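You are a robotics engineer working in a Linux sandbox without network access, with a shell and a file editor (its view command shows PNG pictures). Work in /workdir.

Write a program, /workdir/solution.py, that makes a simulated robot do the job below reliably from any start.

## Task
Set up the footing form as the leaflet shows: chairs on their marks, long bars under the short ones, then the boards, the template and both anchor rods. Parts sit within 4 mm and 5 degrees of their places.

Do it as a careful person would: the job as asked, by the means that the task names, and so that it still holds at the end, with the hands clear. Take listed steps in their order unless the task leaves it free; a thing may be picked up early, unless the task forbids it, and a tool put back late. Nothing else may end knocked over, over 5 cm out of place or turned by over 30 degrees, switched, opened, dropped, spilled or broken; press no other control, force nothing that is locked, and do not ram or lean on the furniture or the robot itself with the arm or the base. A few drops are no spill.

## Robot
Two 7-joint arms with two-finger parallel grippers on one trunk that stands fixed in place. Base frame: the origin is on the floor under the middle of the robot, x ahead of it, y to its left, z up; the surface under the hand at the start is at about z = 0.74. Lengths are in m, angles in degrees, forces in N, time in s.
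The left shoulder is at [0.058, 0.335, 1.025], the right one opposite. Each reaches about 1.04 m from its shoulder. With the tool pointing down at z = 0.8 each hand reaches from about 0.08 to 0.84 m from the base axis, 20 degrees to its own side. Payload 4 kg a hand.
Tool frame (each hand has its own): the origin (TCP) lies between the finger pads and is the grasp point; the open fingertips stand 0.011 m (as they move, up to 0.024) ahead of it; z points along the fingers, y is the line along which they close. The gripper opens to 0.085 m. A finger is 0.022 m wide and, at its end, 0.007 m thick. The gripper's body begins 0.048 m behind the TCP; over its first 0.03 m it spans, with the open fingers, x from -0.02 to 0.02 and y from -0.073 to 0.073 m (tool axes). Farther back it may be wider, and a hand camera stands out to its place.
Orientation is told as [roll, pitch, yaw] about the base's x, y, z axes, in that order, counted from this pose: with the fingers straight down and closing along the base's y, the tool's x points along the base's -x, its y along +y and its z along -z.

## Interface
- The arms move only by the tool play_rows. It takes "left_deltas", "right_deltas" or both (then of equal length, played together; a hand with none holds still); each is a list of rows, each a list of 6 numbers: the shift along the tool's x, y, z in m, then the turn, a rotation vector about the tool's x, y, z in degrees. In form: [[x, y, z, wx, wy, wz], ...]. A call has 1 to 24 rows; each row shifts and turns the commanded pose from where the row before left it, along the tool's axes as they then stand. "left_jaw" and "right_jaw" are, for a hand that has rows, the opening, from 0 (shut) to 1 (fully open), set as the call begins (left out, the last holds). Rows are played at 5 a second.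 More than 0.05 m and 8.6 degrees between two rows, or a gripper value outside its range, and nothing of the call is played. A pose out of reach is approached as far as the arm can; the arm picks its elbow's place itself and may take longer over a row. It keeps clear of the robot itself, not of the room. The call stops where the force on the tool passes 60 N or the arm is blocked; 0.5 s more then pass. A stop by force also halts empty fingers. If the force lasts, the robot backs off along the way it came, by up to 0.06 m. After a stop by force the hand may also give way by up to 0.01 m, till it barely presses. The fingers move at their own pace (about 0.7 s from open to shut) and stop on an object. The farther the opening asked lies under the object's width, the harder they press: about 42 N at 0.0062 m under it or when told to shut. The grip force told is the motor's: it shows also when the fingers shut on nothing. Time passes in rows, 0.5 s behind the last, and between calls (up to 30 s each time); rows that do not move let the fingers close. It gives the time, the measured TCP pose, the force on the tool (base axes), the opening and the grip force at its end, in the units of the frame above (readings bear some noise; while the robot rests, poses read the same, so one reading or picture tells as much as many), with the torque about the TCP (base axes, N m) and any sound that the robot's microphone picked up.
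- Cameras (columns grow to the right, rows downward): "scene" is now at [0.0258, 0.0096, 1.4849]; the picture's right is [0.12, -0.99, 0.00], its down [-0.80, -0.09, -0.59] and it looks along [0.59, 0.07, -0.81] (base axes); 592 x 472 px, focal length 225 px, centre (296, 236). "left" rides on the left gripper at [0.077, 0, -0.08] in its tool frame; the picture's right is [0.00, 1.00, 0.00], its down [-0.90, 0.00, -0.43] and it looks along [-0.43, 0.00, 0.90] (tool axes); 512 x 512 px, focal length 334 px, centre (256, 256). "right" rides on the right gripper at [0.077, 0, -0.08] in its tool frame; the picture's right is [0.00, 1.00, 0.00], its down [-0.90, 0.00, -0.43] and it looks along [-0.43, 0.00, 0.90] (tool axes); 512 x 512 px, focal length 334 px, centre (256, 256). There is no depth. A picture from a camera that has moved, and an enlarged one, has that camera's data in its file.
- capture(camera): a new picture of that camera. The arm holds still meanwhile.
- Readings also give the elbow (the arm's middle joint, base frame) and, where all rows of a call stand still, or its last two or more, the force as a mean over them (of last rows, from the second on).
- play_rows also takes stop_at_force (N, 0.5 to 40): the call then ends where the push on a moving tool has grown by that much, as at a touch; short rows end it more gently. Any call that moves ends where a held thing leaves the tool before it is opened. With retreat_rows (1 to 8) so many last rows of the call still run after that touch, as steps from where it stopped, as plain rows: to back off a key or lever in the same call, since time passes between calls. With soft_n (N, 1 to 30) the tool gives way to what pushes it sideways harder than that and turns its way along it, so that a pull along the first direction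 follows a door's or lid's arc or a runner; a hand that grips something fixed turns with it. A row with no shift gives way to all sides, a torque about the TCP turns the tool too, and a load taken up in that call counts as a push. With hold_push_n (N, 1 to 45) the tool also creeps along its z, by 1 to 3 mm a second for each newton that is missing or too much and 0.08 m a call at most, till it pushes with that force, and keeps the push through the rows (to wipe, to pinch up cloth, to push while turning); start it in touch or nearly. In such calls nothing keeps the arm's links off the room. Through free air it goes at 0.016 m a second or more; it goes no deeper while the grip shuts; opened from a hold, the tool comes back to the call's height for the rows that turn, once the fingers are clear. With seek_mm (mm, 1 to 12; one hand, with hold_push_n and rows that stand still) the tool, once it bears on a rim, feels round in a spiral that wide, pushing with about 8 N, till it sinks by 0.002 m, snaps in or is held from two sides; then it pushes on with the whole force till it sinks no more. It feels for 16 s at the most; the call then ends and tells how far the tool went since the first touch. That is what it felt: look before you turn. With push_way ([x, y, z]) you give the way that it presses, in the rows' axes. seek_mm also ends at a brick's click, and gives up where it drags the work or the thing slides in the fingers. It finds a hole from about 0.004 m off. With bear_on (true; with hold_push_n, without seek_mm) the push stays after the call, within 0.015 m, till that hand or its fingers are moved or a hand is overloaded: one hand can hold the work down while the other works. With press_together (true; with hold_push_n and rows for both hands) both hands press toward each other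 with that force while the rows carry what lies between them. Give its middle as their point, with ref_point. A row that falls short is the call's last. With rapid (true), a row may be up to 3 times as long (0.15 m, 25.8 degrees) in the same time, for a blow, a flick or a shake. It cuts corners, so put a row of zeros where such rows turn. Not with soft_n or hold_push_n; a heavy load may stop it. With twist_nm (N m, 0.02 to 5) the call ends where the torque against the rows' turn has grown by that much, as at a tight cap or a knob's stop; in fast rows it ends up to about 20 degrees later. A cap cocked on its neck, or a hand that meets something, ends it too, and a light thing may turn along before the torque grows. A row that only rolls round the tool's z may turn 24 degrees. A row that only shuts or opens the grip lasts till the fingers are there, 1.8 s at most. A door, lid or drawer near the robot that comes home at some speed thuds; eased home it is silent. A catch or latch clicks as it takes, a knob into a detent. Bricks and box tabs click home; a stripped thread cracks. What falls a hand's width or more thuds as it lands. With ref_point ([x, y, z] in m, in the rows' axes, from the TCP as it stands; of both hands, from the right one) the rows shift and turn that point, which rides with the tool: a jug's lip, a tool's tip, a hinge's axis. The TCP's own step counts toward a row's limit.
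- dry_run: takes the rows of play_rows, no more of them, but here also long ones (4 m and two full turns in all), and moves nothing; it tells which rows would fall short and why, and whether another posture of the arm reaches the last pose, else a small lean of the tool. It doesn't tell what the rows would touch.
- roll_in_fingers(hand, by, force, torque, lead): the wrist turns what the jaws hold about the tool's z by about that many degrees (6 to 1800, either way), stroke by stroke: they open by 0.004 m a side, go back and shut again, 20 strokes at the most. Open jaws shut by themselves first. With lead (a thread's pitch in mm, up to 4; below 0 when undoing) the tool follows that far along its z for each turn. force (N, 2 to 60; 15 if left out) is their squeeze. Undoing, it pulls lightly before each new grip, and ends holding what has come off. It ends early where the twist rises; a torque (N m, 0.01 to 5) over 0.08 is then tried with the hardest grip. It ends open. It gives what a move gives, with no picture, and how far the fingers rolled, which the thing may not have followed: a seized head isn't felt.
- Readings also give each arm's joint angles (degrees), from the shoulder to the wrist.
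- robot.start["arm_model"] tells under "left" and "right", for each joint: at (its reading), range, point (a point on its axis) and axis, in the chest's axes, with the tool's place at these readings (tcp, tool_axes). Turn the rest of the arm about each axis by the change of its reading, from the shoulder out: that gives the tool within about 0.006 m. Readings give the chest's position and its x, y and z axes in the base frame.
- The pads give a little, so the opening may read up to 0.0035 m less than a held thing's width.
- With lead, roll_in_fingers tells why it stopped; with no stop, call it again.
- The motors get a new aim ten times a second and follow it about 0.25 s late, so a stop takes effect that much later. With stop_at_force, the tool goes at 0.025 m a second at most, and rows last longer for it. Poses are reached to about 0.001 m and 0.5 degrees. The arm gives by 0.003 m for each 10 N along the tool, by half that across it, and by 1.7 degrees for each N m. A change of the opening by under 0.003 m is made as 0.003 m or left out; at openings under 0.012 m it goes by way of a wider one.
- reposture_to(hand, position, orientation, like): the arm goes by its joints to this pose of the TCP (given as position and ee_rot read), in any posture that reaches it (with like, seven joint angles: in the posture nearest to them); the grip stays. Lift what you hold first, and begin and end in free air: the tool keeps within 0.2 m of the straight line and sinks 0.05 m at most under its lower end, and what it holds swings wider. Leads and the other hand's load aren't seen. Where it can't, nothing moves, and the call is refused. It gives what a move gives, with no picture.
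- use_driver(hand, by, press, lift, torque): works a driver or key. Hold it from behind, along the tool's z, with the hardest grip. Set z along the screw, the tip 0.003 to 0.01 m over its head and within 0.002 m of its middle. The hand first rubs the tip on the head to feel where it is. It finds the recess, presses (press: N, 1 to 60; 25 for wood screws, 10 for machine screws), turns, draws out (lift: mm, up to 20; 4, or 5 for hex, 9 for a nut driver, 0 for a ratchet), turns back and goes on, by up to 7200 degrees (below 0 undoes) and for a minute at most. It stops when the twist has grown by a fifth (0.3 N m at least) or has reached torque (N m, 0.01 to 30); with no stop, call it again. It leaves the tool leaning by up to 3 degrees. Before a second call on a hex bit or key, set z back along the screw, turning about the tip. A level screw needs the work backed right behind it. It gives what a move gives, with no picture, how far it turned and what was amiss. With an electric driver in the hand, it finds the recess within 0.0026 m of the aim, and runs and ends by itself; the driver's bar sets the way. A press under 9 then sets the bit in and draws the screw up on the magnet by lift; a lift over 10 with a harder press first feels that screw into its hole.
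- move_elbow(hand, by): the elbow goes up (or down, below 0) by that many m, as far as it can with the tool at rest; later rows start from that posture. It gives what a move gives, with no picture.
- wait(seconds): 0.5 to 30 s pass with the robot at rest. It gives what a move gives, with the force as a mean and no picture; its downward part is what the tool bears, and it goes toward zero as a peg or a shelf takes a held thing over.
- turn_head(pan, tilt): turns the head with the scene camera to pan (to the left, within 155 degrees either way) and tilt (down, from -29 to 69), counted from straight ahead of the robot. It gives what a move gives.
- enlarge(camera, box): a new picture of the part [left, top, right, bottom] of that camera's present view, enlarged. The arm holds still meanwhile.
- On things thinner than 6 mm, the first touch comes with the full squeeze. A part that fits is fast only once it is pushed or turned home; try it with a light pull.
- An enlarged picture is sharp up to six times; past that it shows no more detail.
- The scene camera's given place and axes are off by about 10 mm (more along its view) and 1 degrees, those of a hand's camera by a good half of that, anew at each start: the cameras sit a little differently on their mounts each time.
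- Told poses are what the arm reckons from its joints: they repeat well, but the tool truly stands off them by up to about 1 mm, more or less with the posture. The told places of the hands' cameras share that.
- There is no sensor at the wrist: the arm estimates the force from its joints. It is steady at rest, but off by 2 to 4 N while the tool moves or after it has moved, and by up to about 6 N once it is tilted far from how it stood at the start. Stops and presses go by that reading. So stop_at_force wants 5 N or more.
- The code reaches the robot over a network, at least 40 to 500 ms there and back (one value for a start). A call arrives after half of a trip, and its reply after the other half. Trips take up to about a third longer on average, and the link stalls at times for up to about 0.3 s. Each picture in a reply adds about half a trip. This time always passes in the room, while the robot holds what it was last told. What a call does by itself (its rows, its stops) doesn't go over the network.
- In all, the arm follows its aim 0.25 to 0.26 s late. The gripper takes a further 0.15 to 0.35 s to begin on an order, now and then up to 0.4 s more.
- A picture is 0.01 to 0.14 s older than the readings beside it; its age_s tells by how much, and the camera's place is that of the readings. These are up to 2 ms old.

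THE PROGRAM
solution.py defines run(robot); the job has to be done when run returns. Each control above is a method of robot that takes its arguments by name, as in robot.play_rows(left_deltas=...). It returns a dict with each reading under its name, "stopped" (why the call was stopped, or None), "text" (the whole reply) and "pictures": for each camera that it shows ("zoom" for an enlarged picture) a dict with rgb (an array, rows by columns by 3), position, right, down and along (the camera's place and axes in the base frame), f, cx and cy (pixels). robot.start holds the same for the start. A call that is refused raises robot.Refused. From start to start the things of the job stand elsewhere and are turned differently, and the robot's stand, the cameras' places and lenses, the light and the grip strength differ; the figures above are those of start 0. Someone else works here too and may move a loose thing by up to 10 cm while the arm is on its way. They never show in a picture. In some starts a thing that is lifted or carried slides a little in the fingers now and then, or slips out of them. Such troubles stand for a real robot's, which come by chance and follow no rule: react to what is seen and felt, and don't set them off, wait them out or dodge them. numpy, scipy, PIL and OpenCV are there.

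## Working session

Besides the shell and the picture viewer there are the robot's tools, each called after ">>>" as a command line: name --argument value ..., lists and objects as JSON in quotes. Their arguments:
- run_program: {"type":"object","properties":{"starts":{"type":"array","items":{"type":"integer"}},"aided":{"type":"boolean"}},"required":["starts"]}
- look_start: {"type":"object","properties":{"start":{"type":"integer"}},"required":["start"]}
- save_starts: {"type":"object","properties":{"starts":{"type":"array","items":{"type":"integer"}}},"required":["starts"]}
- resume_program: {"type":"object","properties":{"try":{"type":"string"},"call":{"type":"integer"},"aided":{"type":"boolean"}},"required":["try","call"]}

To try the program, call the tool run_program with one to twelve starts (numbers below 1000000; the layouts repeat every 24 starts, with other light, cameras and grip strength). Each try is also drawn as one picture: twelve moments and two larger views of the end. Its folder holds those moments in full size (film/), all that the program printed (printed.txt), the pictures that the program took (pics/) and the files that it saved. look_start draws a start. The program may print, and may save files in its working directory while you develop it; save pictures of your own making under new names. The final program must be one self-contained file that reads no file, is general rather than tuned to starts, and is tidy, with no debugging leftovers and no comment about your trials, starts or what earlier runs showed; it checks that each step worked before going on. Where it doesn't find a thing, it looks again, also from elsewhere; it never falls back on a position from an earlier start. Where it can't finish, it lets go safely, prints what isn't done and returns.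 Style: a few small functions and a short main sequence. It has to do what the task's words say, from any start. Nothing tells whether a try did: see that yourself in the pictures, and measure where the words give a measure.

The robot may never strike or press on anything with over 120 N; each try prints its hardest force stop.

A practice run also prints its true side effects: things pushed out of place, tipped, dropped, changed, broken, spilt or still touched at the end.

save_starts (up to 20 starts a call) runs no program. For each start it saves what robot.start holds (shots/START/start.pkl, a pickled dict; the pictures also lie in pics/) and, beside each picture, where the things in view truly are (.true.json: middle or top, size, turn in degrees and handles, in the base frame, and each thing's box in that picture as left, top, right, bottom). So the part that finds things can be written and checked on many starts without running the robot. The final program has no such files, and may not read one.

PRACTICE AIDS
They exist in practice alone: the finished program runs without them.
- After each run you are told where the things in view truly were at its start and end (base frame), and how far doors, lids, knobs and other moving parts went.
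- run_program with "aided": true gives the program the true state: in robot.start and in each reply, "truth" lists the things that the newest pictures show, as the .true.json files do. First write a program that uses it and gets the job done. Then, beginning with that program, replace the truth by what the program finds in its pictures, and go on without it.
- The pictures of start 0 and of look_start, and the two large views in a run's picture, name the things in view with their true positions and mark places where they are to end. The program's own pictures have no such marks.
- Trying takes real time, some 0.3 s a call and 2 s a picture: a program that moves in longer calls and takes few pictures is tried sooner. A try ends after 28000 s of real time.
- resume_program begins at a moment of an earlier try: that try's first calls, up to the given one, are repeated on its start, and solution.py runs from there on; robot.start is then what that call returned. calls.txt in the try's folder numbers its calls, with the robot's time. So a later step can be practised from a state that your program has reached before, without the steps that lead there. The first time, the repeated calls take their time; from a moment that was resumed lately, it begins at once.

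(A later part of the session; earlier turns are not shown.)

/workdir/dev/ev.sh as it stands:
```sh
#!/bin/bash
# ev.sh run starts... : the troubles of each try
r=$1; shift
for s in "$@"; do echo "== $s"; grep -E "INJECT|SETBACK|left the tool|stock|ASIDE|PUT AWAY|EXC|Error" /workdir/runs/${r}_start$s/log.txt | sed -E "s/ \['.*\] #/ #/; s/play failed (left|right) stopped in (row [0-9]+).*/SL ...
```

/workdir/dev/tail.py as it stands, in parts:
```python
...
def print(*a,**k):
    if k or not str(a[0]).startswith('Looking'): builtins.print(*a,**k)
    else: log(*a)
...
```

```bash
cd /workdir && cat src/g_work.py
```

```text
# ---------------------------------------------------------------- moving a part

FIRM_IN_HAND = (0.0007, 0.0005, 0.0007, 0.005, 0.005, 0.005)
SLID_IN_HAND = (0.006, 0.001, 0.006, 0.015, 0.1, 0.015)
SLIDES = [frame((x, 0, z), (0, turn, 0)) for x, z, turn
          in sorted(product((0, -0.012, 0.012), (0, 0.01), (0, -0.2, 0.2)), key=np.count_nonzero)]
SHIFTS = [np.eye(4)] + [frame(shift * way) for shift in (0.01, -0.01, 0.022, -0.022) for way in np.eye(3)[:2]]
SQUEEZE = {"chair": 0.004}
PECKS = ((0, 0), (0, 0), (0.002, 0), (-0.002, 0), (0, 0.002), (0, -0.002))


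def nearest_likeness(part, pose):
    return max(likenesses(part.kind, pose), key=lambda same: same[:3, 0] @ part.pose[:3, 0])


def misfit(part, pose):
    """How far the part's middle is from where the pose would have it, and by what angle it is turned."""
    same = part.moved(nearest_likeness(part, pose))
    axes = (part.pose[:3, 0], same.pose[:3, 0])
    angle = np.arcsin(min(norm(np.cross(*axes)), 1)) if part.kind in ROUND else gap(part.pose, same.pose)[1]
    return norm(part.middle - same.middle), angle


def apart(a, b):
    return b.distance(apply(a.pose, a.shape.core)).min()


def choose_plan(cell, part, goals, arms):
    """The best plan that the arm says it can follow."""
    for plan in plans(cell, arms, part, goals, cell.things(but=part), 5):
        tools = [plan.arm.drawn_in(raised(stance.tool, lift))
                 for stance in (plan.pick, plan.place) for lift in (0.1, 0, 0.1)]
        cell.make_way(plan.arm)
        if plan.arm.can_follow(tools):
            return plan
        cell.failed[plan.arm, id(plan.grip)] += 1
    raise Setback(f"there is no way to move the {part.kind}")


def hover(cell, arm, tool, least, floor=TABLE):
    """The pose over the tool's, by the least height or more, in which the hand is well clear."""
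    poses = [arm.drawn_in(raised(tool, height)) for height in np.arange(least, 0.25, 0.01)]
    return next((pose for pose in poses if cell.room(arm, pose, floor) > 0.022), poses[-1])


def recheck(thing, fit, needed):
    """Takes on a good fit. A thing that is needed has to show; the others must not be clearly gone.

    A thing that two fresh surveys have found in its place after all is left to them.
    """
    if fit.confirmed:
        thing.adopt(fit)
    elif (needed or fit.refuted) and thing.doubts < 2:
        thing.doubts += 1
        raise Setback(f"the {thing.kind} is not where it should be")


def look_closely(cell, arm, target, needed=True):
    """Measures the loose things at and around the target that the hand's camera looks down on."""
    views, held = [cell.hand_view(arm)], [arm.carried] if arm.load else []
    for thing in cell.things():
        others, steep = cell.things(but=thing) + held, unit(views[0].eye - thing.middle)[2] > 0.55
        if thing is target:
            fit = settle(thing, views, others, cell.base) if thing in cell.placed() else best_near(thing, views, others)
            recheck(thing, fit, needed and not thing.fallen)
            thing.pose = fit.pose if needed and fit.confirmed else thing.pose
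        elif steep and (thing in cell.loose() or thing.kind in HOLDERS) and apart(target, thing) < 0.12:
            recheck(thing, settle(thing, views, others), False)


def check_grip(arm):
    if not arm.holding:
        raise Setback(f"the fingers do not hold the {arm.load.kind}")


@contextmanager
def on_trial(cell, plan):
    """Counts the plan's grip as one that has failed, unless all goes well."""
    cell.failed[plan.arm, id(plan.grip)] += 1
    yield
    cell.failed[plan.arm, id(plan.grip)] -= 1


def approach(cell, part, goals):
    """Looks at the part from over all things and from close by; gives the plan that fits what was seen."""
    for arm in cell.arms:
        if arm.wound:
            cell.park(arm)
    plan = choose_plan(cell, part, goals, cell.arms)
    for height, floor, needed in ((0.06, SKYLINE - 0.015, True), (0.03, TABLE, False)):
        with on_trial(cell, plan):
            cell.travel(plan.arm, hover(cell, plan.arm, backed_off(plan.pick.tool, plan.grip), height, floor))
            look_closely(cell, plan.arm, part, needed)
        plan = choose_plan(cell, part, goals, [plan.arm])
    return plan


def pick_up(cell, part, plan):
    arm, tool = plan.arm, plan.pick.tool
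    arm.set_jaws(plan.pick.opening)
    entry = backed_off(tool, plan.grip)
    over = hover(cell, arm, entry, 0.03)
    cell.travel(arm, over)
    if not arm.move(entry, tool, step=0.005, stop_at_force=8) and gap(arm.pose, tool)[0] > 0.003:
        arm.move(backed_off(arm.pose, plan.grip), over, step=0.015)
        raise Setback(f"the fingers met something on the way to the {part.kind}")
    arm.set_jaws(plan.grip.width - SQUEEZE.get(part.kind, 0.008))
    cell.forget(part)
    arm.load = part.moved(inv(arm.pose) @ plan.pick.part)
    arm.grasp, arm.plan = arm.load.pose, plan
    if not arm.holding:
        let_go(cell, arm, plan.pick.opening)
        raise Setback(f"the fingers did not close on the {part.kind}")
    lifted = hover(cell, arm, arm.pose, 0.03)
    if not (arm.move(raised(arm.pose, 0.012), step=0.004) and arm.move(lifted, step=0.02)):
        raise Setback(f"the {part.kind} did not come up")


def views_of(cell, arm, part):
    around = part.middle + 0.08 * np.vstack([np.eye(3), -np.eye(3)])
    return [cell.hand_view(arm), cell.scene_view(np.vstack([part.corners, around]))]


def remeasure(part, views, others, anchors, pivot, tight, wide, jumps):
    """The part fitted close to where it is thought to be, unless a place further off fits clearly better."""
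    best = near = refine(part, views, others, tight, anchors, pivot, (0.003, 0.0015))
    for jump in jumps:
        if best.share > (0.8 if jump is jumps[0] else 0.7):
            break
        guess = part.moved(pivot @ jump @ inv(pivot) @ part.pose)
        fit = refine(guess, views, others, wide, anchors, pivot, (0.008, 0.004, 0.0015))
        if fit.share > max(best.share, near.share + 0.1):
            best = fit
    return best


def track(cell, arm):
    """Measures where the part in the fingers is among the things around it."""
    check_grip(arm)
    part = arm.load.moved(arm.pose @ arm.grasp)
    anchors = [thing for thing in [cell.base, *cell.placed()] if apart(part, thing) < 0.12]
    views, pivot = views_of(cell, arm, part), arm.pose @ frame((0, 0, 0.015))
    fit = remeasure(part, views, cell.things(), anchors, pivot, FIRM_IN_HAND, SLID_IN_HAND, SLIDES)
    if fit.share < 0.5:
        raise Setback(f"the {part.kind} does not show in the fingers")
    arm.load.pose = inv(arm.pose) @ fit.pose
    if part.stray(fit) > 0.003:
        arm.grasp = arm.load.pose


def holding_pose(arm, pose):
    """The tool's pose that brings the load to that pose. A round load need not roll; a board leans if it has to."""
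    if arm.load.kind in ROUND:
        turn = inv(pose) @ arm.carried.pose
        pose = pose @ frame(turn=(np.arctan2(turn[2, 1] - turn[1, 2], turn[1, 1] + turn[2, 2]), 0, 0))
    tools = np.array([leaning for leaning, _ in leanings(arm.load.kind, pose)]) @ inv(arm.load.pose)
    return tools[np.maximum(norm(arm.span(tools), axis=1), REACH).argmin()]


def tool_for(arm, pose):
    return arm.drawn_in(holding_pose(arm, pose))


def free_height(cell, kind, pose):
    """How far over its goal a part is clear of everything, also when it is a little off."""
    skin = apply(pose, SHAPES[kind].skin)
    return next(height for height in np.arange(0.01, 0.3, 0.002)
                if all(clearance(skin + (x, y, height), 0, cell.things(), 0.005) > 0.004
                       for x, y in product(both(0.004), repeat=2)))


def line_up(cell, arm, goal, height):
    """Brings the load that high over the goal by looking and correcting, till a look changes little."""
    for _ in range(4):
        before = arm.carried
        track(cell, arm)
        change = before.stray(arm.carried)
        if norm(arm.span(holding_pose(arm, goal))) > REACH + 0.003:
            raise Setback(f"the {arm.load.kind} sits so in the fingers that its place is out of reach")
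        if not arm.move(tool_for(arm, raised(goal, height)), step=0.01):
            raise Setback("the hand was stopped while lining up")
        if change < 0.002:
            return


def height_over(arm, goal):
    """How far the higher end of the load is over the goal."""
    ends = np.outer(arm.load.shape.bounds[:, 0], (1, 0, 0))
    return (apply(arm.carried.pose, ends) - apply(goal, ends))[:, 2].max()


def sink(arm, goal, height, force=8):
    """Lowers the load to that height over the goal, or till it bears with that force."""
    now = height_over(arm, goal)
    heights = np.linspace(now, height, int(np.ceil(abs(now - height) / 0.012)) + 1)
    arm.move(*[tool_for(arm, raised(goal, h)) for h in heights], step=0.003, stop_at_force=force)
    check_grip(arm)


def slide_home(cell, arm, goal):
    """Starts a long board in the notches and loosens the fingers; tells whether it slid down out of them.

    Held fast, it would catch at one end and turn in the fingers unfelt.
    """
    sink(arm, goal, NOTCH_DEPTH - 0.006)
    arm.set_jaws(THICK + 0.004)
    cell.robot.wait(seconds=1)
    arm.set_jaws(THICK - 0.008)
    if arm.holding:
        track(cell, arm)
    return not arm.holding


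def lower(cell, arm, goal, entry):
    """Lowers the load to its goal; tells whether it came to bear there and not before.

    A short board keeps off its cleat on the way. A load that has slid in the fingers goes on till it is felt to bear.
    """
    kind = arm.load.kind
    if kind == "long board":
        return slide_home(cell, arm, goal)
    if kind == "short board":
        sink(arm, frame(0.002 * unit(np.r_[cell.base.at[:2] - goal[:2, 3], 0])) @ goal, 0.005)
    slid, leeway = arm.load.stray(arm.load.moved(inv(arm.plan.grip.tool))), 0.018 if kind == "chair" else 0.005
    sink(arm, goal, -slid if slid > 0.007 else -0.0015)
    if 0.003 < height_over(arm, goal) < max(entry - 0.004, leeway):
        sink(arm, goal, -0.0015, 15)
    return height_over(arm, goal) < leeway


def insert(cell, plan, slot):
    """Carries the load to the slot and lets go of it once it sits; if it catches, tries a little beside."""
    arm, planned = plan.arm, Thing(slot.kind, plan.place.part)
    goal = nearest_likeness(planned, slot.goal())
    height = free_height(cell, slot.kind, goal)
    cell.travel(arm, hover(cell, arm, planned.pose @ inv(arm.load.pose), height + 0.01))
    for peck in PECKS:
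        beside = frame(apply(flat(0, 0, 0, heading_and_lean(arm.pose)[0]), (*peck, 0)))
        goal = beside @ nearest_likeness(planned, slot.goal())
        line_up(cell, arm, goal, height)
        if lower(cell, arm, goal, height - 0.005):
            return let_go(cell, arm, plan.place.opening)
        level = tool_for(arm, raised(goal, arm.carried.at[2] - goal[2, 3]))
        arm.move(level, tool_for(arm, raised(goal, height)), step=0.005)
        check_seats(cell, slot.supports, views_of(cell, arm, arm.carried), [arm.carried], SHIFTS[:1])
    raise Setback(f"the {slot.kind} does not go down")


def lay_down(cell, arm, place):
    """Carries the load to a free place and lets go of it once it bears."""
    tool, expected = place.part @ inv(arm.load.pose), arm.load.moved(place.part)
    cell.travel(arm, hover(cell, arm, tool, 0.03))
    look_closely(cell, arm, expected)
    arm.move(raised(tool, -0.0005), step=0.004, stop_at_force=7)
    part = let_go(cell, arm, place.opening)
    part.pose = expected.pose if place is arm.plan.pick else lying_flat(expected).pose
    return part


def let_go(cell, arm, opening):
    """Opens the fingers and lifts them clear; gives the part as it was left."""
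    part, arm.load = arm.carried, None
    arm.set_jaws(opening)
    cell.parts.append(part)
    entry = backed_off(arm.pose, arm.plan.grip)
    arm.move(entry, hover(cell, arm, entry, 0.05), step=0.01 if arm.plan.grip.run_in else 0.015)
    arm.set_jaws(FULL_OPEN)
    return part


def check_seats(cell, slots, views, held=(), jumps=()):
    """Measures the parts that have been placed in these slots."""
    for slot in [slot for slot in slots if slot.part]:
        others, pivot = [*cell.things(but=slot.part), *held], frame(slot.part.middle)
        recheck(slot.part, remeasure(slot.part, views, others, [cell.base], pivot, SEATED, UNSEATED, jumps), False)
        if not slot.holds(slot.part):
            raise Setback(f"the {slot.kind} seems to have been pushed from its place")


def inspect(cell, arm, part, expected):
    """Measures a part that has just been set down, and checks the form around it."""
    cell.go_look(arm, part.middle, 0.26)
    part.pose = expected
    views, others = views_of(cell, arm, part), cell.things(but=part)
    cell.check_base(views)
    recheck(part, remeasure(part, views, others, [cell.base], frame(part.middle), SEATED, UNSEATED, SHIFTS), True)
    check_seats(cell, cell.slots, views)


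# ---------------------------------------------------------------- the form

class Slot:
    """A place in the form, with the slots that it rests on and the part that fills it."""

    def __init__(self, kind, pose, tolerance, supports=()):
        self.kind, self.pose, self.tolerance, self.supports = kind, pose, tolerance, supports
        self.part, self.visits, self.tries, self.misses = None, 0, 0, 0

    def holds(self, part, distance=0.004, angle=5 * DEG):
        return part.kind == self.kind and all(np.less(misfit(part, self.pose), (distance, angle)))

    def goal(self):
        """The pose, moved part of the way along with the parts that it rests on."""
        if not self.supports:
            return self.pose
        back = inv(self.pose)
        along = np.array([apply(back, support.pose[:3, 3])[0] for support in self.supports])
        shifts = []
        for x, support in zip(along, self.supports):
            moved = support.part.pose @ inv(nearest_likeness(support.part, support.pose))
            shifts.append(apply(back @ moved @ self.pose, (x, 0, 0)) - (x, 0, 0))
        yaw = (shifts[1][1] - shifts[0][1]) / (along[1] - along[0]) if len(shifts) > 1 else 0
        shift = self.pose[:3, :3] @ (np.mean(shifts, 0) * (self.kind not in BARS, 1, 1))
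        return frame((*0.75 * shift[:2], 0)) @ self.pose @ flat(0, 0, 0, 0.75 * yaw)


def form_slots(base):
    """The places of all parts in the leaflet's order; of like parts the farthest comes first."""
    def slots(kind, tolerance, poses, under=()):
        made = [Slot(kind, base @ pose, tolerance) for pose in poses]
        for slot in made:
            slot.supports = [other for other in under if crosses(slot, other)]
        return sorted(made, key=lambda slot: -slot.pose[0, 3])

    def crosses(*pair):
        a, b = (Thing(slot.kind, inv(base) @ slot.pose).corners[:, :2] for slot in pair)
        return (a.min(0) < b.max(0)).all() and (b.min(0) < a.max(0)).all()

    across, upright = np.pi / 2, (0, -np.pi / 2, 0)
    chairs = slots("chair", 0.0022, [flat(x, y, 0) for x in both(MARK_X) for y in both(MARK_Y)])
    long_bars = slots("long bar", 0.0028, [flat(0, y, SEAT + BAR / 2) for y in both(MARK_Y)], chairs)
    short_bars = slots("short bar", 0.0028, [flat(x, 0, SEAT + 1.5 * BAR, across) for x in both(MARK_X)], chairs)
    short_boards = slots("short board", 0.002, [flat(x, 0, 0, across) for x in both(WALL_X)])
    long_boards = slots("long board", 0.0035, [flat(0, y, 0) for y in both(WALL_Y)], short_boards)
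    template = slots("template", 0.003, [flat(0, 0, HIGH)], short_boards)
    rods = slots("rod", 0.0035, [frame((x, 0, HIGH + THICK), upright) for x in both(ROD_HOLE)], template)
    return chairs + long_bars + short_bars + short_boards + long_boards + template + rods


def goals_of(cell, kind):
    return [way for slot in cell.slots if slot.kind == kind for way in ways_to_place(kind, slot.pose)]


def move_part(cell, part, goals, put):
    """Takes the part and puts it down that way."""
    plan = approach(cell, part, goals)
    with on_trial(cell, plan):
        pick_up(cell, part, plan)
        return plan.arm, put(plan)


def covering(cell, part):
    """The parts that lie over the part, the highest first. A standing rod passes through the template."""
    if part.kind == "rod" and part.pose[2, 0] > 0.7:
        return []
    way = np.vstack([apply(raised(part.pose, height), part.shape.core) for height in np.arange(0.004, 0.13, 0.004)])
    over = [other for other in cell.parts if other is not part and other.distance(way, 0.001).min() < 0]
    return sorted(over, key=lambda other: -other.middle[2])


def astray(cell, part):
    """Whether a loose part has fallen over or lies on the casting board."""
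    return part.fallen or cell.base.spans(apply(part.pose, part.shape.core)).any()


def set_aside(cell, part, later=(), waiting=()):
    """Sets the part where it is easy to take, or else first a part that keeps the hand from it.

    One that has fallen over is stood up, or else laid where that can be done.
    """
    waiting = (*waiting, part)
    for other in covering(cell, part):
        if other not in waiting:
            return set_aside(cell, other, later, waiting)
    stages, around = [goals_of(cell, part.kind)], [*cell.things(but=part), *later]
    for rest in rests(part):
        stages.append(stages[-1] and spare_places(cell, part, rest, stages[-1], around, waiting))
    neighbours = sorted((other for other in cell.parts if other not in waiting and apart(part, other) < 0.12),
                        key=lambda other: apart(part, other) + 0.03 * (other in cell.placed()))
    for count, places in product(range(len(neighbours) + 1), filter(None, stages[1:])):
        others = [other for other in cell.things(but=part) if other not in neighbours[:count]]
        if cost_of(cell, part, places, others) < np.inf:
            if count:
                return set_aside(cell, neighbours[count - 1], later, waiting)
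            return move_part(cell, part, places, lambda plan: lay_down(cell, plan.arm, plan.place))
    raise Setback(f"there is no way to move the {part.kind}")


def in_the_way(cell, slot, part):
    """What has to be moved before the part goes into the slot, and the things to come that it has to keep clear of."""
    kinds = [other.kind for other in cell.slots]
    for other in cell.loose():
        if other is not part and astray(cell, other):
            return other, []
    if part is None and slot.misses < 2:
        return None
    for other in cell.slots[::-1]:
        if other.part and kinds.index(other.kind) > kinds.index(slot.kind):
            return other.part, []
    if part and slot.kind == "short board" and slot.visits <= 4:
        walls = [Thing(other.kind, other.pose) for other in cell.slots if other.kind != "rod" and not other.part]
        for rod in cell.loose():
            if rod.kind == "rod" and cost_of(cell, rod, goals_of(cell, "rod"), cell.things(but=rod) + walls) > 14:
                return rod, walls
    return None


def choose_part(cell, slot, goals):
    """The part that lies at the slot already, or astray, or else is easiest to bring; and the cost of that."""
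    parts = [part for part in cell.loose() if part.kind == slot.kind]
    near = [part for part in parts if apart(part, Thing(slot.kind, slot.pose)) < 0.01]
    costs = {part: np.inf if part.fallen or covering(cell, part) else cost_of(cell, part, goals, cell.things(but=part))
             for part in near or [part for part in parts if astray(cell, part)] or parts}
    return min(costs.items(), key=lambda choice: choice[1], default=(None, np.inf))


def fill(cell, slot):
    """Puts a part in the slot and checks that it sits there, or makes way for that."""
    slot.visits += 1
    if slot.visits % 12 == 0:
        raise Setback(f"the {slot.kind} does not come to sit")
    goal = slot.goal()
    goals = ways_to_place(slot.kind, goal)
    part, cost = choose_part(cell, slot, goals)
    hindrance = in_the_way(cell, slot, part)
    if not (part or hindrance):
        slot.misses += 1
        raise Setback(f"no {slot.kind} is to be seen")
    if hindrance or cost == np.inf:
        set_aside(cell, *hindrance or [part])
        return
    arm, part = move_part(cell, part, goals, lambda plan: insert(cell, plan, slot))
    inspect(cell, arm, part, goal)
    if slot.holds(part, min(slot.tolerance + 0.0005 * slot.tries, 0.0037), 4 * DEG):
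        slot.part = part
    slot.tries += 1


# ---------------------------------------------------------------- the job

MOST_SETBACKS = 30


def put_away(cell, arm):
    """Sets the load down in a free place, or where it came from, or else straight down."""
    part, grip, others = arm.carried, arm.plan.grip, cell.things()
    places = spare_places(cell, part, PATTERNS[part.kind].rest, goals_of(cell, part.kind), others)
    spare = [best_stance(grip, places, strains(arm, grip, places), others, part.moved)] if places else []
    for place in [*spare, arm.plan.pick]:
        with suppress(Setback):
            if place.cost < np.inf and arm.squeezing:
                return lay_down(cell, arm, place)
    if arm.squeezing:
        arm.move(arm.drawn_in(raised(arm.pose, TABLE - arm.carried.corners[:, 2].min())), step=0.005, stop_at_force=7)
        let_go(cell, arm, arm.opening + 0.012)


def empty_hand(cell, arm):
    if arm.load and arm.squeezing:
        put_away(cell, arm)
    if arm.load:
        arm.load = None
        arm.set_jaws(arm.plan.pick.opening)
    cell.park(arm)
    arm.set_jaws(FULL_OPEN)


def look_round(cell):
    """Finds out how things stand."""
    if not cell.base:
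        cell.calibrate()
        cell.slots = form_slots(cell.base.pose)
    views = cell.overview()
    try:
        cell.check_base(views)
    except Setback:
        cell.base = None
        raise
    cell.take_stock(views)
    if cell.setbacks < 2 and any(map(cell.missing, PARTS)):
        raise Setback("not all parts are to be seen")


def build(cell):
    while not all(slot.part for slot in cell.slots):
        fill(cell, next(slot for slot in cell.slots if not slot.part))


def clear_hands(cell):
    for arm in sorted(cell.arms, key=lambda arm: arm.load is None):
        try:
            empty_hand(cell, arm)
        except (Setback, cell.robot.Refused) as setback:
            print(f"The {arm.name} hand is not parked:", setback)


def report(cell):
    done = Counter(part.kind for part in cell.placed())
    undone = [f"{count - done[kind]} x {kind}" for kind, count in PARTS.items() if done[kind] < count]
    print("Not in place: " + ", ".join(undone) if undone else "The form is set up.")


def run(robot):
    cell = Cell(robot)
    while len(cell.placed()) < sum(PARTS.values()) and cell.setbacks < MOST_SETBACKS:
        try:
            look_round(cell)
            build(cell)
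        except (Setback, robot.Refused) as setback:
            print("Looking again:", setback)
            cell.setbacks += 1
        clear_hands(cell)
    report(cell)
```

```bash
cd /workdir && W=260 N=45 dev/ev.sh 026 146 144
```

```text
== 146
[c79] stock 15 4 placed 0 []
[c215] INJECT long bar [ 0.603 -0.236 0.86 ] open 0.0037
[c274] stock 14 4 placed 4 ['long bar']
[c274] ! not all parts are to be seen #20
[c329] stock 14 4 placed 4 ['long bar']
[c342] ! the fingers met something on the way to the long bar #23
[c403] stock 14 4 placed 4 ['long bar']
[c416] ! the fingers met something on the way to the long bar #26
[c480] stock 14 4 placed 4 ['long bar']
[c492] ! the fingers met something on the way to the long bar #29
[c556] stock 15 4 placed 4 [] | NEW long bar [ 0.1 0.6 -3.3] dy0.4 s0.85/464 at [ 0.581 -0.278 0.765] up [-0. -0.01 1. ]
[c556] ASIDE long bar
[c556] ASIDE long bar
[c556] ! there is no way to move the long bar #30
[c601] stock 15 4 placed 4 []
[c605] ! the long bar is not where it should be #31
[c649] stock 15 4 placed 4 []
[c653] ! the long bar is not where it should be #32
[c702] stock 15 4 placed 4 []
[c709] ! there is no way to move the long bar #35
[c757] stock 15 4 placed 4 []
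[c757] ASIDE long bar
[c757] ASIDE long bar
[c757] ! there is no way to move the long bar #36
[c802] stock 15 4 placed 4 []
[c802] ASIDE long bar
[c802] ASIDE long bar
[c802] ! there is no way to move the long bar #37
[c844] stock 15 4 placed 4 []
[c844] ASIDE long bar
[c844] ASIDE long bar
[c844] ! there is no way to move the long bar #38
[c889] stock 15 4 placed 4 []
[c889] ! the long bar does not come to sit #39
[c935] stock 15 4 placed 4 []
[c1012] INJECT short bar [ 0.724 -0.044 0.861] open 0.0039
[c1086] stock 15 4 placed 6 [] | NEW short bar [ 0.7 -0.1 2. ] dy-0.3 s0.76/364 at [ 0.716 -0.066 0.801] up [0.11 0.01 0.99]
[c1145] ASIDE rod
[c1169] ASIDE rod
[c1276] INJECT long board [0.638 0.324 0.866] open 0.0103
[c1338] stock 15 4 placed 10 [] | NEW long board [-0.3 0.6 0.1] dy-0.1 s0.97/1126 at [0.644 0.324 0.784] up [0. 0. 1.]
[c1491] ! the rod does not go down #97
[c1491] PUT AWAY rod
== 144
[c78] stock 15 4 placed 0 []
[c97] INJECT chair [0.612 0.027 0.882] open 0.0231
[c159] stock 15 4 placed 0 [] | NEW chair [ 0.2 0.7 -0.4] dy-29.6 s0.81/644 at [ 0.606 -0.096 0.762] up [ 0.42 -0.89 -0.16]
[c159] ASIDE chair
[c180] ASIDE chair
[c313] INJECT chair [ 0.645 -0.018 0.882] open 0.0231
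[c368] stock 15 4 placed 3 [] | NEW chair [ 0.5 1.5 -2.9] dy2.6 s0.86/600 at [ 0.797 -0.011 0.76 ] up [ 0.02 0.96 -0.29]
[c368] ASIDE chair
[c390] ASIDE chair
[c587] ASIDE rod
[c692] INJECT long board [0.73 0.129 0.919] open 0.0105
[c792] stock 14 4 placed 9 ['short board'] | NEW long board [-0.7 0.9 -0.4] dy-16.3 s0.95/1252 at [0.737 0.088 0.796] up [-0.28 0.96 -0.04]
[c792] ASIDE long board
[c809] INJECT long board [ 0.703 -0.215 0.998] open 0.0115
[c871] stock 14 3 placed 9 ['short board'] | NEW long board [ 0.5 1.5 -1.4] dy4.9 s0.96/1295 at [ 0.682 -0.241 0.784] up [-0.08 -1. -0.02]
[c871] ASIDE long board
[c892] ! no short board is to be seen #74
[c971] stock 14 4 placed 9 ['short board'] | NEW long board [ 0.2 1.4 -1.7] dy-0.4 s0.96/1303 at [ 0.863 -0.262 0.755] up [-0. -0.98 0.18] | NEW rod [0.1 1.8 0.1] dy4.6 s0.90/468 at [ 0.811 -0.412 0.753] up [0.13 0. 0.99]
[c971] ASIDE long board
[c971] ! there is no way to move the long board #75
[c1030] stock 15 4 placed 9 [] | NEW short board [-0.4 0.9 -2.2] dy-0.4 s0.93/1214 at [ 0.614 -0.08 0.762] up [-0. 0.91 -0.41]
[c1030] ASIDE long board
[c1030] ! there is no way to move the long board #76
[c1093] stock 15 4 placed 9 []
[c1093] ASIDE long board
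[c1093] ! there is no way to move the long board #77
[c1140] stock 15 4 placed 9 []
[c1140] ASIDE long board
[c1140] ! there is no way to move the long board #78
[c1186] stock 15 4 placed 9 []
[c1186] ASIDE long board
[c1186] ! there is no way to move the long board #79
[c1233] stock 15 4 placed 9 []
[c1233] ASIDE long board
[c1233] ! there is no way to move the long board #80
[c1278] stock 15 4 placed 9 []
[c1278] ASIDE long board
[c1278] ! there is no way to move the long board #81
[c1335] stock 15 4 placed 9 []
[c1335] ! the short board does not come to sit #82
[c1383] stock 15 4 placed 9 []
[c1383] ASIDE long board
[c1383] ! there is no way to move the long board #83
[c1429] stock 15 4 placed 9 []
[c1429] ASIDE long board
```

```bash
cd /workdir && ls runs/026_start146 | head -150 | tr '\n' ' '; echo; grep -n "c14[0-9][0-9]\|c15[0-9][0-9]" runs/026_start146/log.txt | cut -c1-260 | tail -70
```

```text
calls.txt data0.pkl data1.pkl data10.pkl data11.pkl data12.pkl data13.pkl data14.pkl data15.pkl data2.pkl data3.pkl data4.pkl data5.pkl data6.pkl data7.pkl data8.pkl data9.pkl film film.png log.txt m003.pkl m004.pkl m007.pkl m008.pkl m011.pkl m012.pkl m015.pkl m016.pkl m042.pkl m043.pkl m046.pkl m047.pkl m053.pkl m054.pkl m055.pkl m058.pkl m059.pkl m067.pkl m068.pkl m069.pkl m072.pkl m073.pkl m079.pkl m080.pkl m083.pkl m084.pkl m087.pkl m088.pkl m091.pkl m092.pkl m093.pkl m094.pkl m095.pkl m096.pkl o001_look.jpg o002_look.jpg o003_track.jpg o004_inspect.jpg o005_look.jpg o006_look.jpg o007_track.jpg o008_inspect.jpg o009_look.jpg o010_look.jpg o011_track.jpg o012_inspect.jpg o013_look.jpg o014_look.jpg o015_track.jpg o016_inspect.jpg o017_look.jpg o018_look.jpg o019_setback.jpg o020_setback.jpg o021_look.jpg o022_look.jpg o023_setback.jpg o024_look.jpg o025_look.jpg o026_setback.jpg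 o027_look.jpg o028_look.jpg o029_setback.jpg o030_setback.jpg o031_setback.jpg o032_setback.jpg o033_look.jpg o034_look.jpg o035_setback.jpg o036_setback.jpg o037_setback.jpg o038_setback.jpg o039_setback.jpg o040_look.jpg o041_look.jpg o042_track.jpg o043_inspect.jpg o044_look.jpg o045_look.jpg o046_track.jpg o047_inspect.jpg o048_look.jpg o049_look.jpg o050_setback.jpg o051_look.jpg o052_look.jpg o053_track.jpg o054_track.jpg o055_inspect.jpg o056_look.jpg o057_look.jpg o058_track.jpg o059_inspect.jpg o060_look.jpg o061_look.jpg o062_look.jpg o063_look.jpg o064_look.jpg o065_look.jpg o066_look.jpg o067_track.jpg o068_track.jpg o069_inspect.jpg o070_look.jpg o071_look.jpg o072_track.jpg o073_inspect.jpg o074_look.jpg o075_look.jpg o076_setback.jpg o077_look.jpg o078_look.jpg o079_track.jpg o080_inspect.jpg o081_look.jpg o082_look.jpg o083_track.jpg o084_inspect.jpg o085_look.jpg o086_look.jpg o087_track.jpg o088_inspect.jpg o089_look.jpg o090_look.jpg o091_track.jpg o092_track.jpg o093_track.jpg o094_track.jpg o095_track.jpg o096_track.jpg 
233:[2289s c1403]   look template [-0.3  0.7  0.1] dy0.8 s1.00/204  #85
234:[2289s c1404]  plan template [0.695 0.43  0.74 ] l 0.0 g[-3. 28.] [c0.0 lean15 tw15 L0.564 o56] [c0.0 lean15 tw38 L0.653 o56]
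235:[2290s c1406]   look template [-0.6  1.3  0.1] dy0.7 s1.00/128  #86
236:[2290s c1407]  plan template [0.695 0.43  0.74 ] l 0.0 g[-3. 28.] [c0.0 lean15 tw15 L0.564 o56] [c0.0 lean15 tw38 L0.653 o56]
237:[2305s c1418]   track template [ 0.2  0.7 -1.1] dy-0.4 s0.80/272 fits 2 inhand [-0.2  0.2  0.2] [-0.4  0.1 -0.1] open 0.038 #87
238:[2310s c1420]    sink to -2: at 0.4 off [0.6 0.3] ang 0.1 [-0.8  1.1  3.4] 
239:[2310s c1420]   let go at [ 0.6606 -0.0311  0.8411] F [-0.8  1.1  3.4]
240:[2318s c1427]   inspect template [-0.5 -0.6  0. ] dy0.5 s0.93/515 off [-0.2 -0.1 -0. ] [-0.  0.  0.] others 89 90 78 75 88 86 52 54 87 88 85 88 #88
241:[2318s c1427] FILL rod [ 0.696 -0.03   0.86 ]
242:[2331s c1434]   look rod [ 2.9 -1.2  0.1] dy-3.5 s0.82/134 0/7 90/109 #89
243:[2331s c1435]  plan rod [ 0.576 -0.56   0.756] r 1.6 g[42.  9.] [c0.4 lean41 tw-68 L0.431 o31] [c1.2 lean42 tw91 L0.677 o31]
244:[2334s c1438]   look rod [ 1.1  0.  -0.7] dy-3.3 s0.77/132 0/0 89/92 #90
245:[2334s c1439]  plan rod [ 0.574 -0.559  0.755] r 1.6 g[42.  9.] [c0.4 lean41 tw-68 L0.429 o31] [c1.2 lean42 tw91 L0.677 o31]
246:[2354s c1451]   track rod [-1.   0.6 -0.5] dy-28.7 s0.88/132 fits 1 inhand [-0.4 -0.  -0.1] [-0.4 -0.3  0.3] open 0.0124 #91
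247:[2358s c1453]    sink to -2: at 79.5 off [0.2 0.7] ang 0.2 [0.1 0.1 1.1] stop
248:[2358s c1453]   NOT DOWN [-0.   0.6 79.5] [0.1 0.1 1.1]
249:[2359s c1458]   track rod [-1.4  1.  -0.3] dy-27.4 s0.91/132 fits 1 inhand [-0.8  0.4 -0.9] [-0.1 -0.2  0.1] open 0.0124 #92
250:[2363s c1460]    sink to -2: at 80.3 off [ 0.3 -0.3] ang 0.2 [-0.7 -0.4  1.5] stop
251:[2363s c1460]   NOT DOWN [ 0.1 -0.3 80.3] [-0.7 -0.4  1.5]
252:[2364s c1465]   track rod [-1.4  1.3  0.4] dy-29.0 s0.89/132 fits 1 inhand [-0.5  0.3 -0.7] [-0.1 -0.2  0.1] open 0.0124 #93
253:[2368s c1467]    sink to -2: at 79.1 off [-1.   0.3] ang 0.1 [ 0.8 -1.   0. ] stop
254:[2368s c1467]   NOT DOWN [-1.   0.1 79.1] [ 0.8 -1.   0. ]
255:[2369s c1472]   track rod [-1.7  1.  -0.2] dy-28.8 s0.91/132 fits 1 inhand [-0.3  0.1 -0.3] [ 0.  -0.1 -0. ] open 0.0124 #94
256:[2373s c1474]    sink to -2: at 79.8 off [0.4 0.1] ang 0.1 [ 1.3 -1.2  1.2] stop
257:[2373s c1474]   NOT DOWN [ 0.3  0.  79.8] [ 1.3 -1.2  1.2]
258:[2374s c1479]   track rod [-1.3  1.3  0.1] dy-29.2 s0.90/132 fits 1 inhand [-0.4  0.4 -0.5] [ 0.  -0.2 -0. ] open 0.0124 #95
259:[2378s c1481]    sink to -2: at 79.7 off [-0.3 -0.1] ang 0.3 [ 0.3 -0.4  0.4] stop
260:[2378s c1481]   NOT DOWN [-0.2  0.2 79.6] [ 0.3 -0.4  0.4]
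261:[2379s c1486]   track rod [-1.8  1.   0.1] dy-29.3 s0.91/132 fits 1 inhand [-0.6  0.2 -0.4] [ 0.1 -0.2 -0.1] open 0.0124 #96
262:[2383s c1488]    sink to -2: at 79.9 off [0.3 0.4] ang 0.2 [-0.2 -0.9  0.6] stop
263:[2383s c1488]   NOT DOWN [ 0.3  0.2 80. ] [-0.2 -0.9  0.6]
264:[2384s c1491] SETBACK in insert the rod does not go down ['rod [-3.8 -2.   0.1] dy-29.3 s0.91/132', 'template [ 0.6 -0.6  0. ] dy0.3 s0.97/185'] #97
265:[2384s c1491] Looking again: the rod does not go down
266:[2384s c1491] PUT AWAY rod
267:[2397s c1496]   let go at [0.65   0.2796 0.755 ] F [-2.   0.2  4.1]
268:[2413s c1505] FINAL 13 [(4.0, 'chair'), (3.2, 'long bar'), (2.0, 'short bar')]
269:[2413s c1505] filled 13 setbacks 16 real 2801s cpu 511s mem 370
```

```bash
cd /workdir && grep -n "c2[0-9][0-9]\]\|c3[0-9][0-9]\]\|c5[5-9][0-9]\]\|c6[0-9][0-9]\]\|c7[0-9][0-9]\]\|c9[0-9][0-9]\]" runs/026_start146/log.txt | cut -c1-240 | head -110
```

```text
40:[300s c202]   look long bar [-0.4 -0.6  0. ] dy-0.5 s0.96/116 0/0 92/222 95/92 98/92 97/104 #17
41:[300s c203]  plan long bar [ 0.559 -0.352  0.759] r 0.1 g[-4. 17.] [c0.1 lean15 tw-10 L0.420 o31] [c0.0 lean15 tw-23 L0.583 o31]
42:[302s c205]   look long bar [-0.6 -0.7  0. ] dy-0.5 s0.98/108 0/0 93/201 95/92 96/92 97/78 #18
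43:[302s c206]  plan long bar [ 0.559 -0.352  0.759] r 0.1 g[-4. 17.] [c0.1 lean15 tw-10 L0.420 o31] [c0.0 lean15 tw-23 L0.583 o31]
44:[316s c215] INJECT long bar [ 0.603 -0.236  0.86 ] open 0.0037
45:[316s c215] SETBACK in insert the right arm did not get there ['bar rest [ 0.563 -0.331  0.751] y80 s0.93', 'long bar [-0.2 -0.1  0. ] dy-0.4 s0.97/78'] #19
46:[316s c215] Looking again: the right arm did not get there
47:[406s c274] stock 14 4 placed 4 ['long bar']
48:[406s c274] SETBACK in look_round not all parts are to be seen ['bar rest [ 0.563 -0.331  0.751] y80 s0.93', 'rod [-259.3  357.6   84.4] dy-64.5 s0.17/381'] #20
49:[406s c274] Looking again: not all parts are to be seen
50:[540s c329] stock 14 4 placed 4 ['long bar']
51:[540s c329] FILL long bar [ 0.663 -0.082  0.788]
52:[574s c333]   look long bar [0.6 0.5 0.1] dy0.3 s0.87/116 0/0 79/196 96/92 52/68 #21
53:[574s c334]  plan long bar [ 0.575 -0.267  0.759] r 2.4 g[-1. 22.] [c1.4 lean18 tw-16 L0.430 o25] [c0.0 lean15 tw-23 L0.586 o31]
54:[577s c337]   look long bar [1.8 1.  0.1] dy0.3 s0.90/108 0/0 69/132 95/92 0/0 #22
55:[577s c338]  plan long bar [ 0.575 -0.267  0.759] r 2.4 g[-1. 22.] [c1.4 lean18 tw-16 L0.430 o25] [c0.0 lean15 tw-23 L0.586 o31]
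56:[583s c341]    play failed right stopped in row 6 (right hand): the force on the tool changed by as much as was asked; the  [0.0205 0.004 ] [ 25.7  40.8  33.8 110.5 -62.9  31.2  40.6] [-1.3 -0.5  3.2]
57:[584s c342] SETBACK in pick_up the fingers met something on the way to the long bar ['bar rest [ 0.563 -0.33   0.751] y79 s0.69', 'long bar [1.8 1.  0.1] dy0.3 s0.90/108'] #23
58:[584s c342] Looking again: the fingers met something on the way to the long bar
77:[920s c556] stock 15 4 placed 4 [] | NEW long bar [ 0.1  0.6 -3.3] dy0.4 s0.85/464 at [ 0.581 -0.278  0.765] up [-0.   -0.01  1.  ]
78:[920s c556] FILL long bar [ 0.663 -0.082  0.788]
79:[920s c556] ASIDE long bar
80:[920s c556] ASIDE long bar
81:[920s c556] SETBACK in set_aside there is no way to move the long bar ['bar rest [ 0.564 -0.33   0.751] y80 s0.76', 'rod [-256.8  354.9   84.4] dy-64.5 s0.09/286'] #30
82:[920s c556] Looking again: there is no way to move the long bar
83:[1009s c601] stock 15 4 placed 4 []
84:[1009s c601] FILL long bar [ 0.663 -0.082  0.788]
85:[1033s c605] SETBACK in recheck the long bar is not where it should be ['bar rest [ 0.563 -0.33   0.751] y79 s0.92', 'long bar [-0.5  2.8 -1.9] dy-1.5 s0.41/116'] #31
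86:[1033s c605] Looking again: the long bar is not where it should be
87:[1089s c649] stock 15 4 placed 4 []
88:[1089s c649] FILL long bar [ 0.663 -0.082  0.788]
89:[1107s c653] SETBACK in recheck the long bar is not where it should be ['bar rest [ 0.564 -0.33   0.751] y79 s0.90', 'long bar [ 1.6  0.6 -1.4] dy0.8 s0.44/80'] #32
90:[1107s c653] Looking again: the long bar is not where it should be
91:[1167s c702] stock 15 4 placed 4 []
92:[1167s c702] FILL long bar [ 0.663 -0.082  0.788]
93:[1188s c706]   look long bar [ 0.2  3.1 -1.7] dy-1.4 s0.48/116 0/0 93/129 88/81 0/0 99/62 #33
94:[1188s c707]  plan long bar [ 0.582 -0.279  0.766] r 21.3 g[-36.  22.] [c14.3 lean33 tw-3 L0.392 o21] [c0.0 lean15 tw-25 L0.554 o31]
95:[1192s c709]   look long bar [ 3.   2.  -1.7] dy0.9 s0.70/103 0/0 93/108 96/85 0/0 98/56 #34
96:[1192s c709] SETBACK in choose_plan there is no way to move the long bar ['bar rest [ 0.563 -0.331  0.751] y80 s0.93', 'long bar [ 3.   2.  -1.7] dy0.9 s0.70/103'] #35
97:[1192s c709] Looking again: there is no way to move the long bar
98:[1253s c757] stock 15 4 placed 4 []
99:[1253s c757] FILL long bar [ 0.663 -0.082  0.788]
100:[1253s c757] ASIDE long bar
101:[1253s c757] ASIDE long bar
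102:[1253s c757] SETBACK in set_aside there is no way to move the long bar ['bar rest [ 0.563 -0.331  0.751] y80 s0.93', 'rod [-256.3  358.2   84.4] dy-64.5 s0.14/316'] #36
103:[1253s c757] Looking again: there is no way to move the long bar
120:[1556s c935] stock 15 4 placed 4 []
121:[1556s c935] FILL long bar [ 0.663 -0.082  0.788]
122:[1575s c939]   look long bar [-0.3  2.7 -1.4] dy-1.3 s0.45/116 0/0 91/121 94/68 0/0 100/62 #40
123:[1575s c940]  plan long bar [ 0.582 -0.279  0.767] r 15.7 g[-16.  22.] [c14.1 lean33 tw-3 L0.411 o21] [c0.0 lean15 tw-24 L0.572 o31]
124:[1579s c943]   look long bar [ 1.1  3.3 -1.5] dy0.8 s0.60/116 0/0 93/115 92/85 0/0 99/58 #41
125:[1579s c944]  plan long bar [ 0.582 -0.276  0.767] r 15.8 g[-16.  22.] [c14.2 lean33 tw-3 L0.413 o21] [c0.0 lean15 tw-24 L0.572 o31]
126:[1594s c955]   track long bar [ 0.4 -0.4 -3.4] dy0.1 s0.92/90 fits 1 inhand [-0.   0.4 -0. ] [-0.1  0.1  0.2] open 0.0129 #42
127:[1599s c957]    sink to -2: at -1.3 off [ 0.2 -0. ] ang 0.2 [ 0.3  1.6 -1.8] 
128:[1599s c957]   let go at [ 0.6629 -0.0816  0.7865] F [ 0.3  1.6 -1.8]
129:[1607s c964]   inspect long bar [0.5 0.1 0. ] dy0.5 s0.92/212 off [-0.1  0.4 -0. ] [ 0.  -0.   0.1] others 92 92 90 96 #43
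130:[1607s c964] FILL long bar [0.658 0.018 0.788]
131:[1614s c968]   look long bar [0.3 0.4 0. ] dy0.4 s0.99/116 0/0 84/189 97/92 60/67 #44
132:[1614s c969]  plan long bar [ 0.574 -0.268  0.759] r 3.4 g[-16.  22.] [c1.8 lean18 tw-16 L0.415 o25] [c0.0 lean15 tw-32 L0.619 o31]
133:[1617s c972]   look long bar [-0.1 -0.4  0. ] dy0.4 s0.97/116 0/0 78/131 96/92 0/0 #45
134:[1617s c973]  plan long bar [ 0.574 -0.268  0.759] r 3.4 g[-16.  22.] [c1.8 lean18 tw-16 L0.415 o25] [c0.0 lean15 tw-32 L0.619 o31]
135:[1632s c984]   track long bar [-0.7 -0.4  0.5] dy0.3 s0.96/90 fits 1 inhand [-0.  0.  0.] [-0.  -0.   0.1] open 0.0124 #46
136:[1637s c986]    sink to -2: at 0.7 off [ 1.3 -0.1] ang 0.3 [1.  0.  2.5] 
137:[1637s c986]   let go at [0.6596 0.0182 0.7884] F [1.  0.  2.5]
138:[1647s c993]   inspect long bar [-0.1 -0.3  0. ] dy0.2 s0.84/232 off [ 0.7 -0.3 -0. ] [-0.  -0.  -0.1] others 91 94 89 94 88 #47
139:[1647s c993] FILL short bar [ 0.735 -0.029  0.801]
140:[1652s c997]   look short bar [ 0.6 -0.4  0. ] dy0.3 s0.96/92 89/247 54/80 #48
141:[1652s c998]  plan short bar [ 0.567 -0.309  0.759] r 1.2 g[-4. 17.] [c0.1 lean15 tw-16 L0.430 o31] [c1.1 lean18 tw74 L0.668 o31]
```

```bash
cd /workdir && cat dev/tail.py | head -150; python3 -c "
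from PIL import Image
im=Image.open('runs/026_start146/o091_track.jpg'); print(im.size)"
```

```text
# ---- dev instrumentation
import pickle, time, traceback
LOG=open('log.txt','w'); TRUTH={}; CELL=[]; NPIC=[0]; PICS=True; NCALL=[0]
import resource,builtins
def print(*a,**k):
    if k or not str(a[0]).startswith('Looking'): builtins.print(*a,**k)
    else: log(*a)
def log(*a):
    print(f"[{CELL[0].reply.get('time',0):.0f}s c{NCALL[0]}]" if CELL else '',*a,file=LOG,flush=True)
def save(tag,views,things,others=()):
    if not PICS: return
    ims=[cv2.resize(im,(int(im.shape[1]*640/im.shape[0]),640),interpolation=cv2.INTER_AREA) for im in (overlay(v,things,2,others) for v in views)]
    NPIC[0]+=1; cv2.imwrite(f'o{NPIC[0]:03d}_{tag}.jpg',np.hstack(ims))
def hook(owner,name,after=None,before=None):
    f=owner[name] if isinstance(owner,dict) else getattr(owner,name)
    def g(*a,**k):
        if before: before(*a,**k)
        try: r=f(*a,**k)
        except Setback as e:
            if not getattr(e,'told',0):
                log('SETBACK in',name,e,[terr(x) for x in FITS[:1]+FITS[-1:]],f'#{NPIC[0]+1}'); e.told=1
                if LAST and FITS: save('setback',LAST,FITS[-1:])
            raise
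        if after: after(r,*a,**k)
        return r
    if isinstance(owner,dict): owner[name]=g
    else: setattr(owner,name,g)
G=globals(); LAST=[]; FITS=[]
def terr(t): return err(t,TRUTH['now']) if TRUTH.get('now') else f'{t.kind} {np.round(t.middle,4)} s{t.share:.2f}/{t.count}'
hook(G,'refine',lambda r,thing,views,*a,**k:(LAST.__setitem__(slice(None),views),FITS.append(r)))
REM=[]; pk=lambda L:[(t.kind,t.pose) for t in L]
def packed(views):
    d=[pack(v) for v in views]
    for x in d: x['rgb']=cv2.imencode('.png',x['rgb'])[1]
    return d
def after_rem(r,part,views,others,anchors,pivot,*a):
    REM.append(r)
    if len(REM)==1 and PICS: pickle.dump((packed(views),pk([part]),pk(others),pk(anchors),pivot,TRUTH.get('now')),open(f'm{NPIC[0]+1:03d}.pkl','wb'))
hook(G,'remeasure',after_rem)
def clear(*a): FITS.clear(); REM.clear()
hook(G,'choose_plan',lambda r,c,part,goals,arms:len(arms)==1 and log(' plan',part.kind,part.at.round(3),show_plan(r)))
RE=[]; TG=[0]; hook(G,'recheck',None,lambda t,f,n:RE.insert(0 if t is TG[0] else len(RE),f))
hook(G,'look_closely',lambda r,c,arm,part,n=1:RE and (save('look',LAST,c.loose(),c.things()),log('  look',terr(RE[0]),' '.join(f'{f.share*100:.0f}/{f.count}' for f in RE[1:]),f'#{NPIC[0]}')),lambda c,arm,t,*a:(clear(),RE.clear(),TG.__setitem__(0,t)))
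def after_track(r,c,arm):
    r=REM[0]; d=arm.load.pose@inv(HELD[0]); save('track',LAST,[r,c.base,*c.placed()],c.things())
    log('  track',terr(r),'fits',len(FITS),'inhand',np.round((d@frame((0,0,.015)))[:3,3]*1000-(0,0,15),1),np.round(turn_of(d)/DEG,1),'open',arm.read('opening'),f'#{NPIC[0]}')
hook(G,'track',after_track,clear)
hook(G,'inspect',lambda r,c,arm,part,exp:(save('inspect',LAST,[part,c.base,*c.placed()],c.things()),log('  inspect',terr(REM[0]),'off',np.round((inv(exp)@part.pose)[:3,3]*1000,1),np.round(turn_of(inv(exp)@part.pose)/DEG,1),'others',' '.join(f'{f.share*100:.0f}' for f in REM[1:]),f'#{NPIC[0]}')),clear)
def dump(c):
    idx=lambda t:next((i for i,p in enumerate(c.parts) if p is t),None)
    pickle.dump(dict(start=START,head=c.head,tint=c.tint,wide=packed([c.wide])[0],fix=pk(c.fixtures),parts=pk(c.parts),slots=[idx(s.part) for s in c.slots],bench=c.bench,setbacks=c.setbacks,
        arms=[(a.offset,a.camera,a.tint,a.aim) for a in c.arms],reply={k:v for k,v in c.reply.items() if k!='pictures'}),open(f's{NCALL[0]}.pkl','wb'))
hook(Cell,'check_base',lambda r,c,v:FITS and FITS[-1].share<.8 and log('   base',terr(FITS[-1])))
hook(G,'fill',lambda r,c,slot:slot.part or log('not filled',slot.kind),lambda c,slot:(dump(c),log('FILL',slot.kind,slot.pose[:3,3].round(3))))
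hook(G,'set_aside',None,lambda c,part,*a:log('ASIDE',part.kind))
hook(G,'let_go',None,lambda c,arm,o:log('  let go at',np.round((arm.pose@arm.load.pose)[:3,3],4),'F',arm.read('force')))
hook(G,'lower',lambda r,c,arm,goal,f:r or log('  NOT DOWN',np.round((arm.pose-tool_for(arm,goal))[:3,3]*1000,1),arm.read('force')))
hook(G,'sink',lambda r,arm,goal,h,f=8:log(f'   sink to {h*1000:.0f}: at {height_over(arm,goal)*1000:.1f} off',np.round((arm.carried.middle-arm.load.moved(goal).middle)[:2]*1000,1),f'ang {misfit(arm.carried,goal)[1]/DEG:.1f}',arm.read('force'),'stop'*bool(arm.cell.reply['stopped'])))
HELD=[0]
hook(G,'put_away',None,lambda c,arm:log('PUT AWAY',arm.load.kind))
for n in ('insert','lay_down','approach','build','look_round','empty_hand'): hook(G,n)
hook(G,'pick_up',lambda r,c,part,plan:HELD.__setitem__(0,plan.arm.load.pose))
def after_play(r,arm,rows,aim,**k):
    rep=arm.cell.reply
    if not r and not (k.get('stop_at_force') and 'as much as was asked' in str(rep['stopped']) and arm.load): log('   play failed',arm.name,str(rep['stopped'])[:90],np.round(gap(aim,arm.told()),4),arm.read('joint angles'),arm.read('force'))
    snd=[l[:150] for l in rep['text'].split('\n') if 'sound' in l or 'thud' in l or 'heard' in l]
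    if snd: log('   SOUND',snd)
hook(Arm,'play',after_play)
hook(Arm,'can_follow',lambda r,arm,goals:r or log('   dry run refuses',arm.name))
hook(Cell,'__init__',lambda r,c,robot:CELL.append(c))
def before_stock(c,views):
    TRUTH['state']=(pk(c.fixtures),pk(c.parts),c.setbacks)
OLD=[]
def after_stock(r,c,views):
    T=list(TRUTH.get('all',{}).values())
    pickle.dump((packed(views),T,START,c.base.pose,*TRUTH['state']),open(f'data{c.setbacks}.pkl','wb'))
    log('stock',len(c.parts),len(c.fixtures),'placed',len(c.placed()),[k for k in PARTS if c.missing(k)],*[f'| NEW {err(t,T)} at {t.middle.round(3)} up {t.pose[2,:3].round(2)}' for t in c.parts if c.setbacks and not any(t is o for o in OLD)])
hook(Cell,'take_stock',after_stock,lambda c,v:(OLD.__setitem__(slice(None),c.parts),before_stock(c,v)))
hook(Cell,'calibrate',lambda r,c:log('calibrated',[(a.offset[:3,3]*1000).round(1).tolist() for a in c.arms]))
hook(Cell,'overview',None,lambda c:TRUTH.pop('all',0))
_run=run
def resume(robot,path):
    global START
    d=pickle.load(open(path,'rb')); START=d['start']; real=robot
    class R:
        start=START
        def __getattr__(s,n): return getattr(real,n)
    mk=lambda L:[Thing(k,p) for k,p in L]
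    init=Cell.__init__
    def new(c,robot):
        init(c,robot); c.reply=d['reply']; c.head,c.tint,c.bench,c.setbacks=d['head'],d['tint'],d['bench'],d['setbacks']
        w=d['wide']; w['rgb']=cv2.imdecode(w['rgb'],1); c.wide=View(w,w['pose']); c.fixtures,c.parts=mk(d['fix']),mk(d['parts']); c.base=c.fixtures[0]
        c.slots=form_slots(c.base.pose)
        for s,i in zip(c.slots,d['slots']): s.part=None if i is None else c.parts[i]
        for a,x in zip(c.arms,d['arms']): a.offset,a.camera,a.tint,a.aim=x
    Cell.__init__=new
    saved=G['look_round']
    def once(c): G['look_round']=saved
    G['look_round']=once
    NCALL[0]=int(path.split('/s')[-1][:-4])
    return R()
def run(robot):
    global START
    START={k:v for k,v in robot.start.items() if k!='pictures'}
    def seen(r,**k):
        NCALL[0]+=1
        if 'pictures' in r and r['pictures'] and r.get('truth'):
            TRUTH['now']=TRUTH.get('last',[])+r['truth']; TRUTH['last']=r['truth']
            for t in r['truth']: TRUTH.setdefault('all',{})[(t['name'],round(t['centre'][0],2),round(t['centre'][1],2))]=t
    for n in ('capture','enlarge','play_rows','dry_run','reposture_to','turn_head'): hook(robot,n,seen)
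    if RESUME: robot=resume(robot,RESUME)
    t0=time.time()
    try: _run(robot)
    except Exception as e:
        log(traceback.format_exc()); print('EXC',repr(e))
    c=CELL[0]
    if TRUTH.get('now') and c.base:
        T=robot.capture(camera='scene').get('truth'); b=[x for x in T if x['name']=='casting board'][0]; E=[]
        for s in form_slots(flat(*b['centre'][:2],TABLE+PLATE,yaw_of(c.base.pose))):
            m=Thing(s.kind,s.pose).middle; d=min([x['centre']-m for x in T if NAMES.get(x['name'])==s.kind] or [m],key=norm)
            if norm(d)<0.06: E.append((round(norm(d)*1000,1),s.kind))
        E=[(float(a),b) for a,b in sorted(E)[::-1]]; log('FINAL',len(E),E[:3]); print(len(E),E[:1])
    m=f'filled {sum(bool(s.part) for s in c.slots)} setbacks {c.setbacks} real {time.time()-t0:.0f}s cpu {time.process_time():.0f}s mem {resource.getrusage(0).ru_maxrss//1000}'; print(m); log(m)
RESUME=None
(1442, 640)
```

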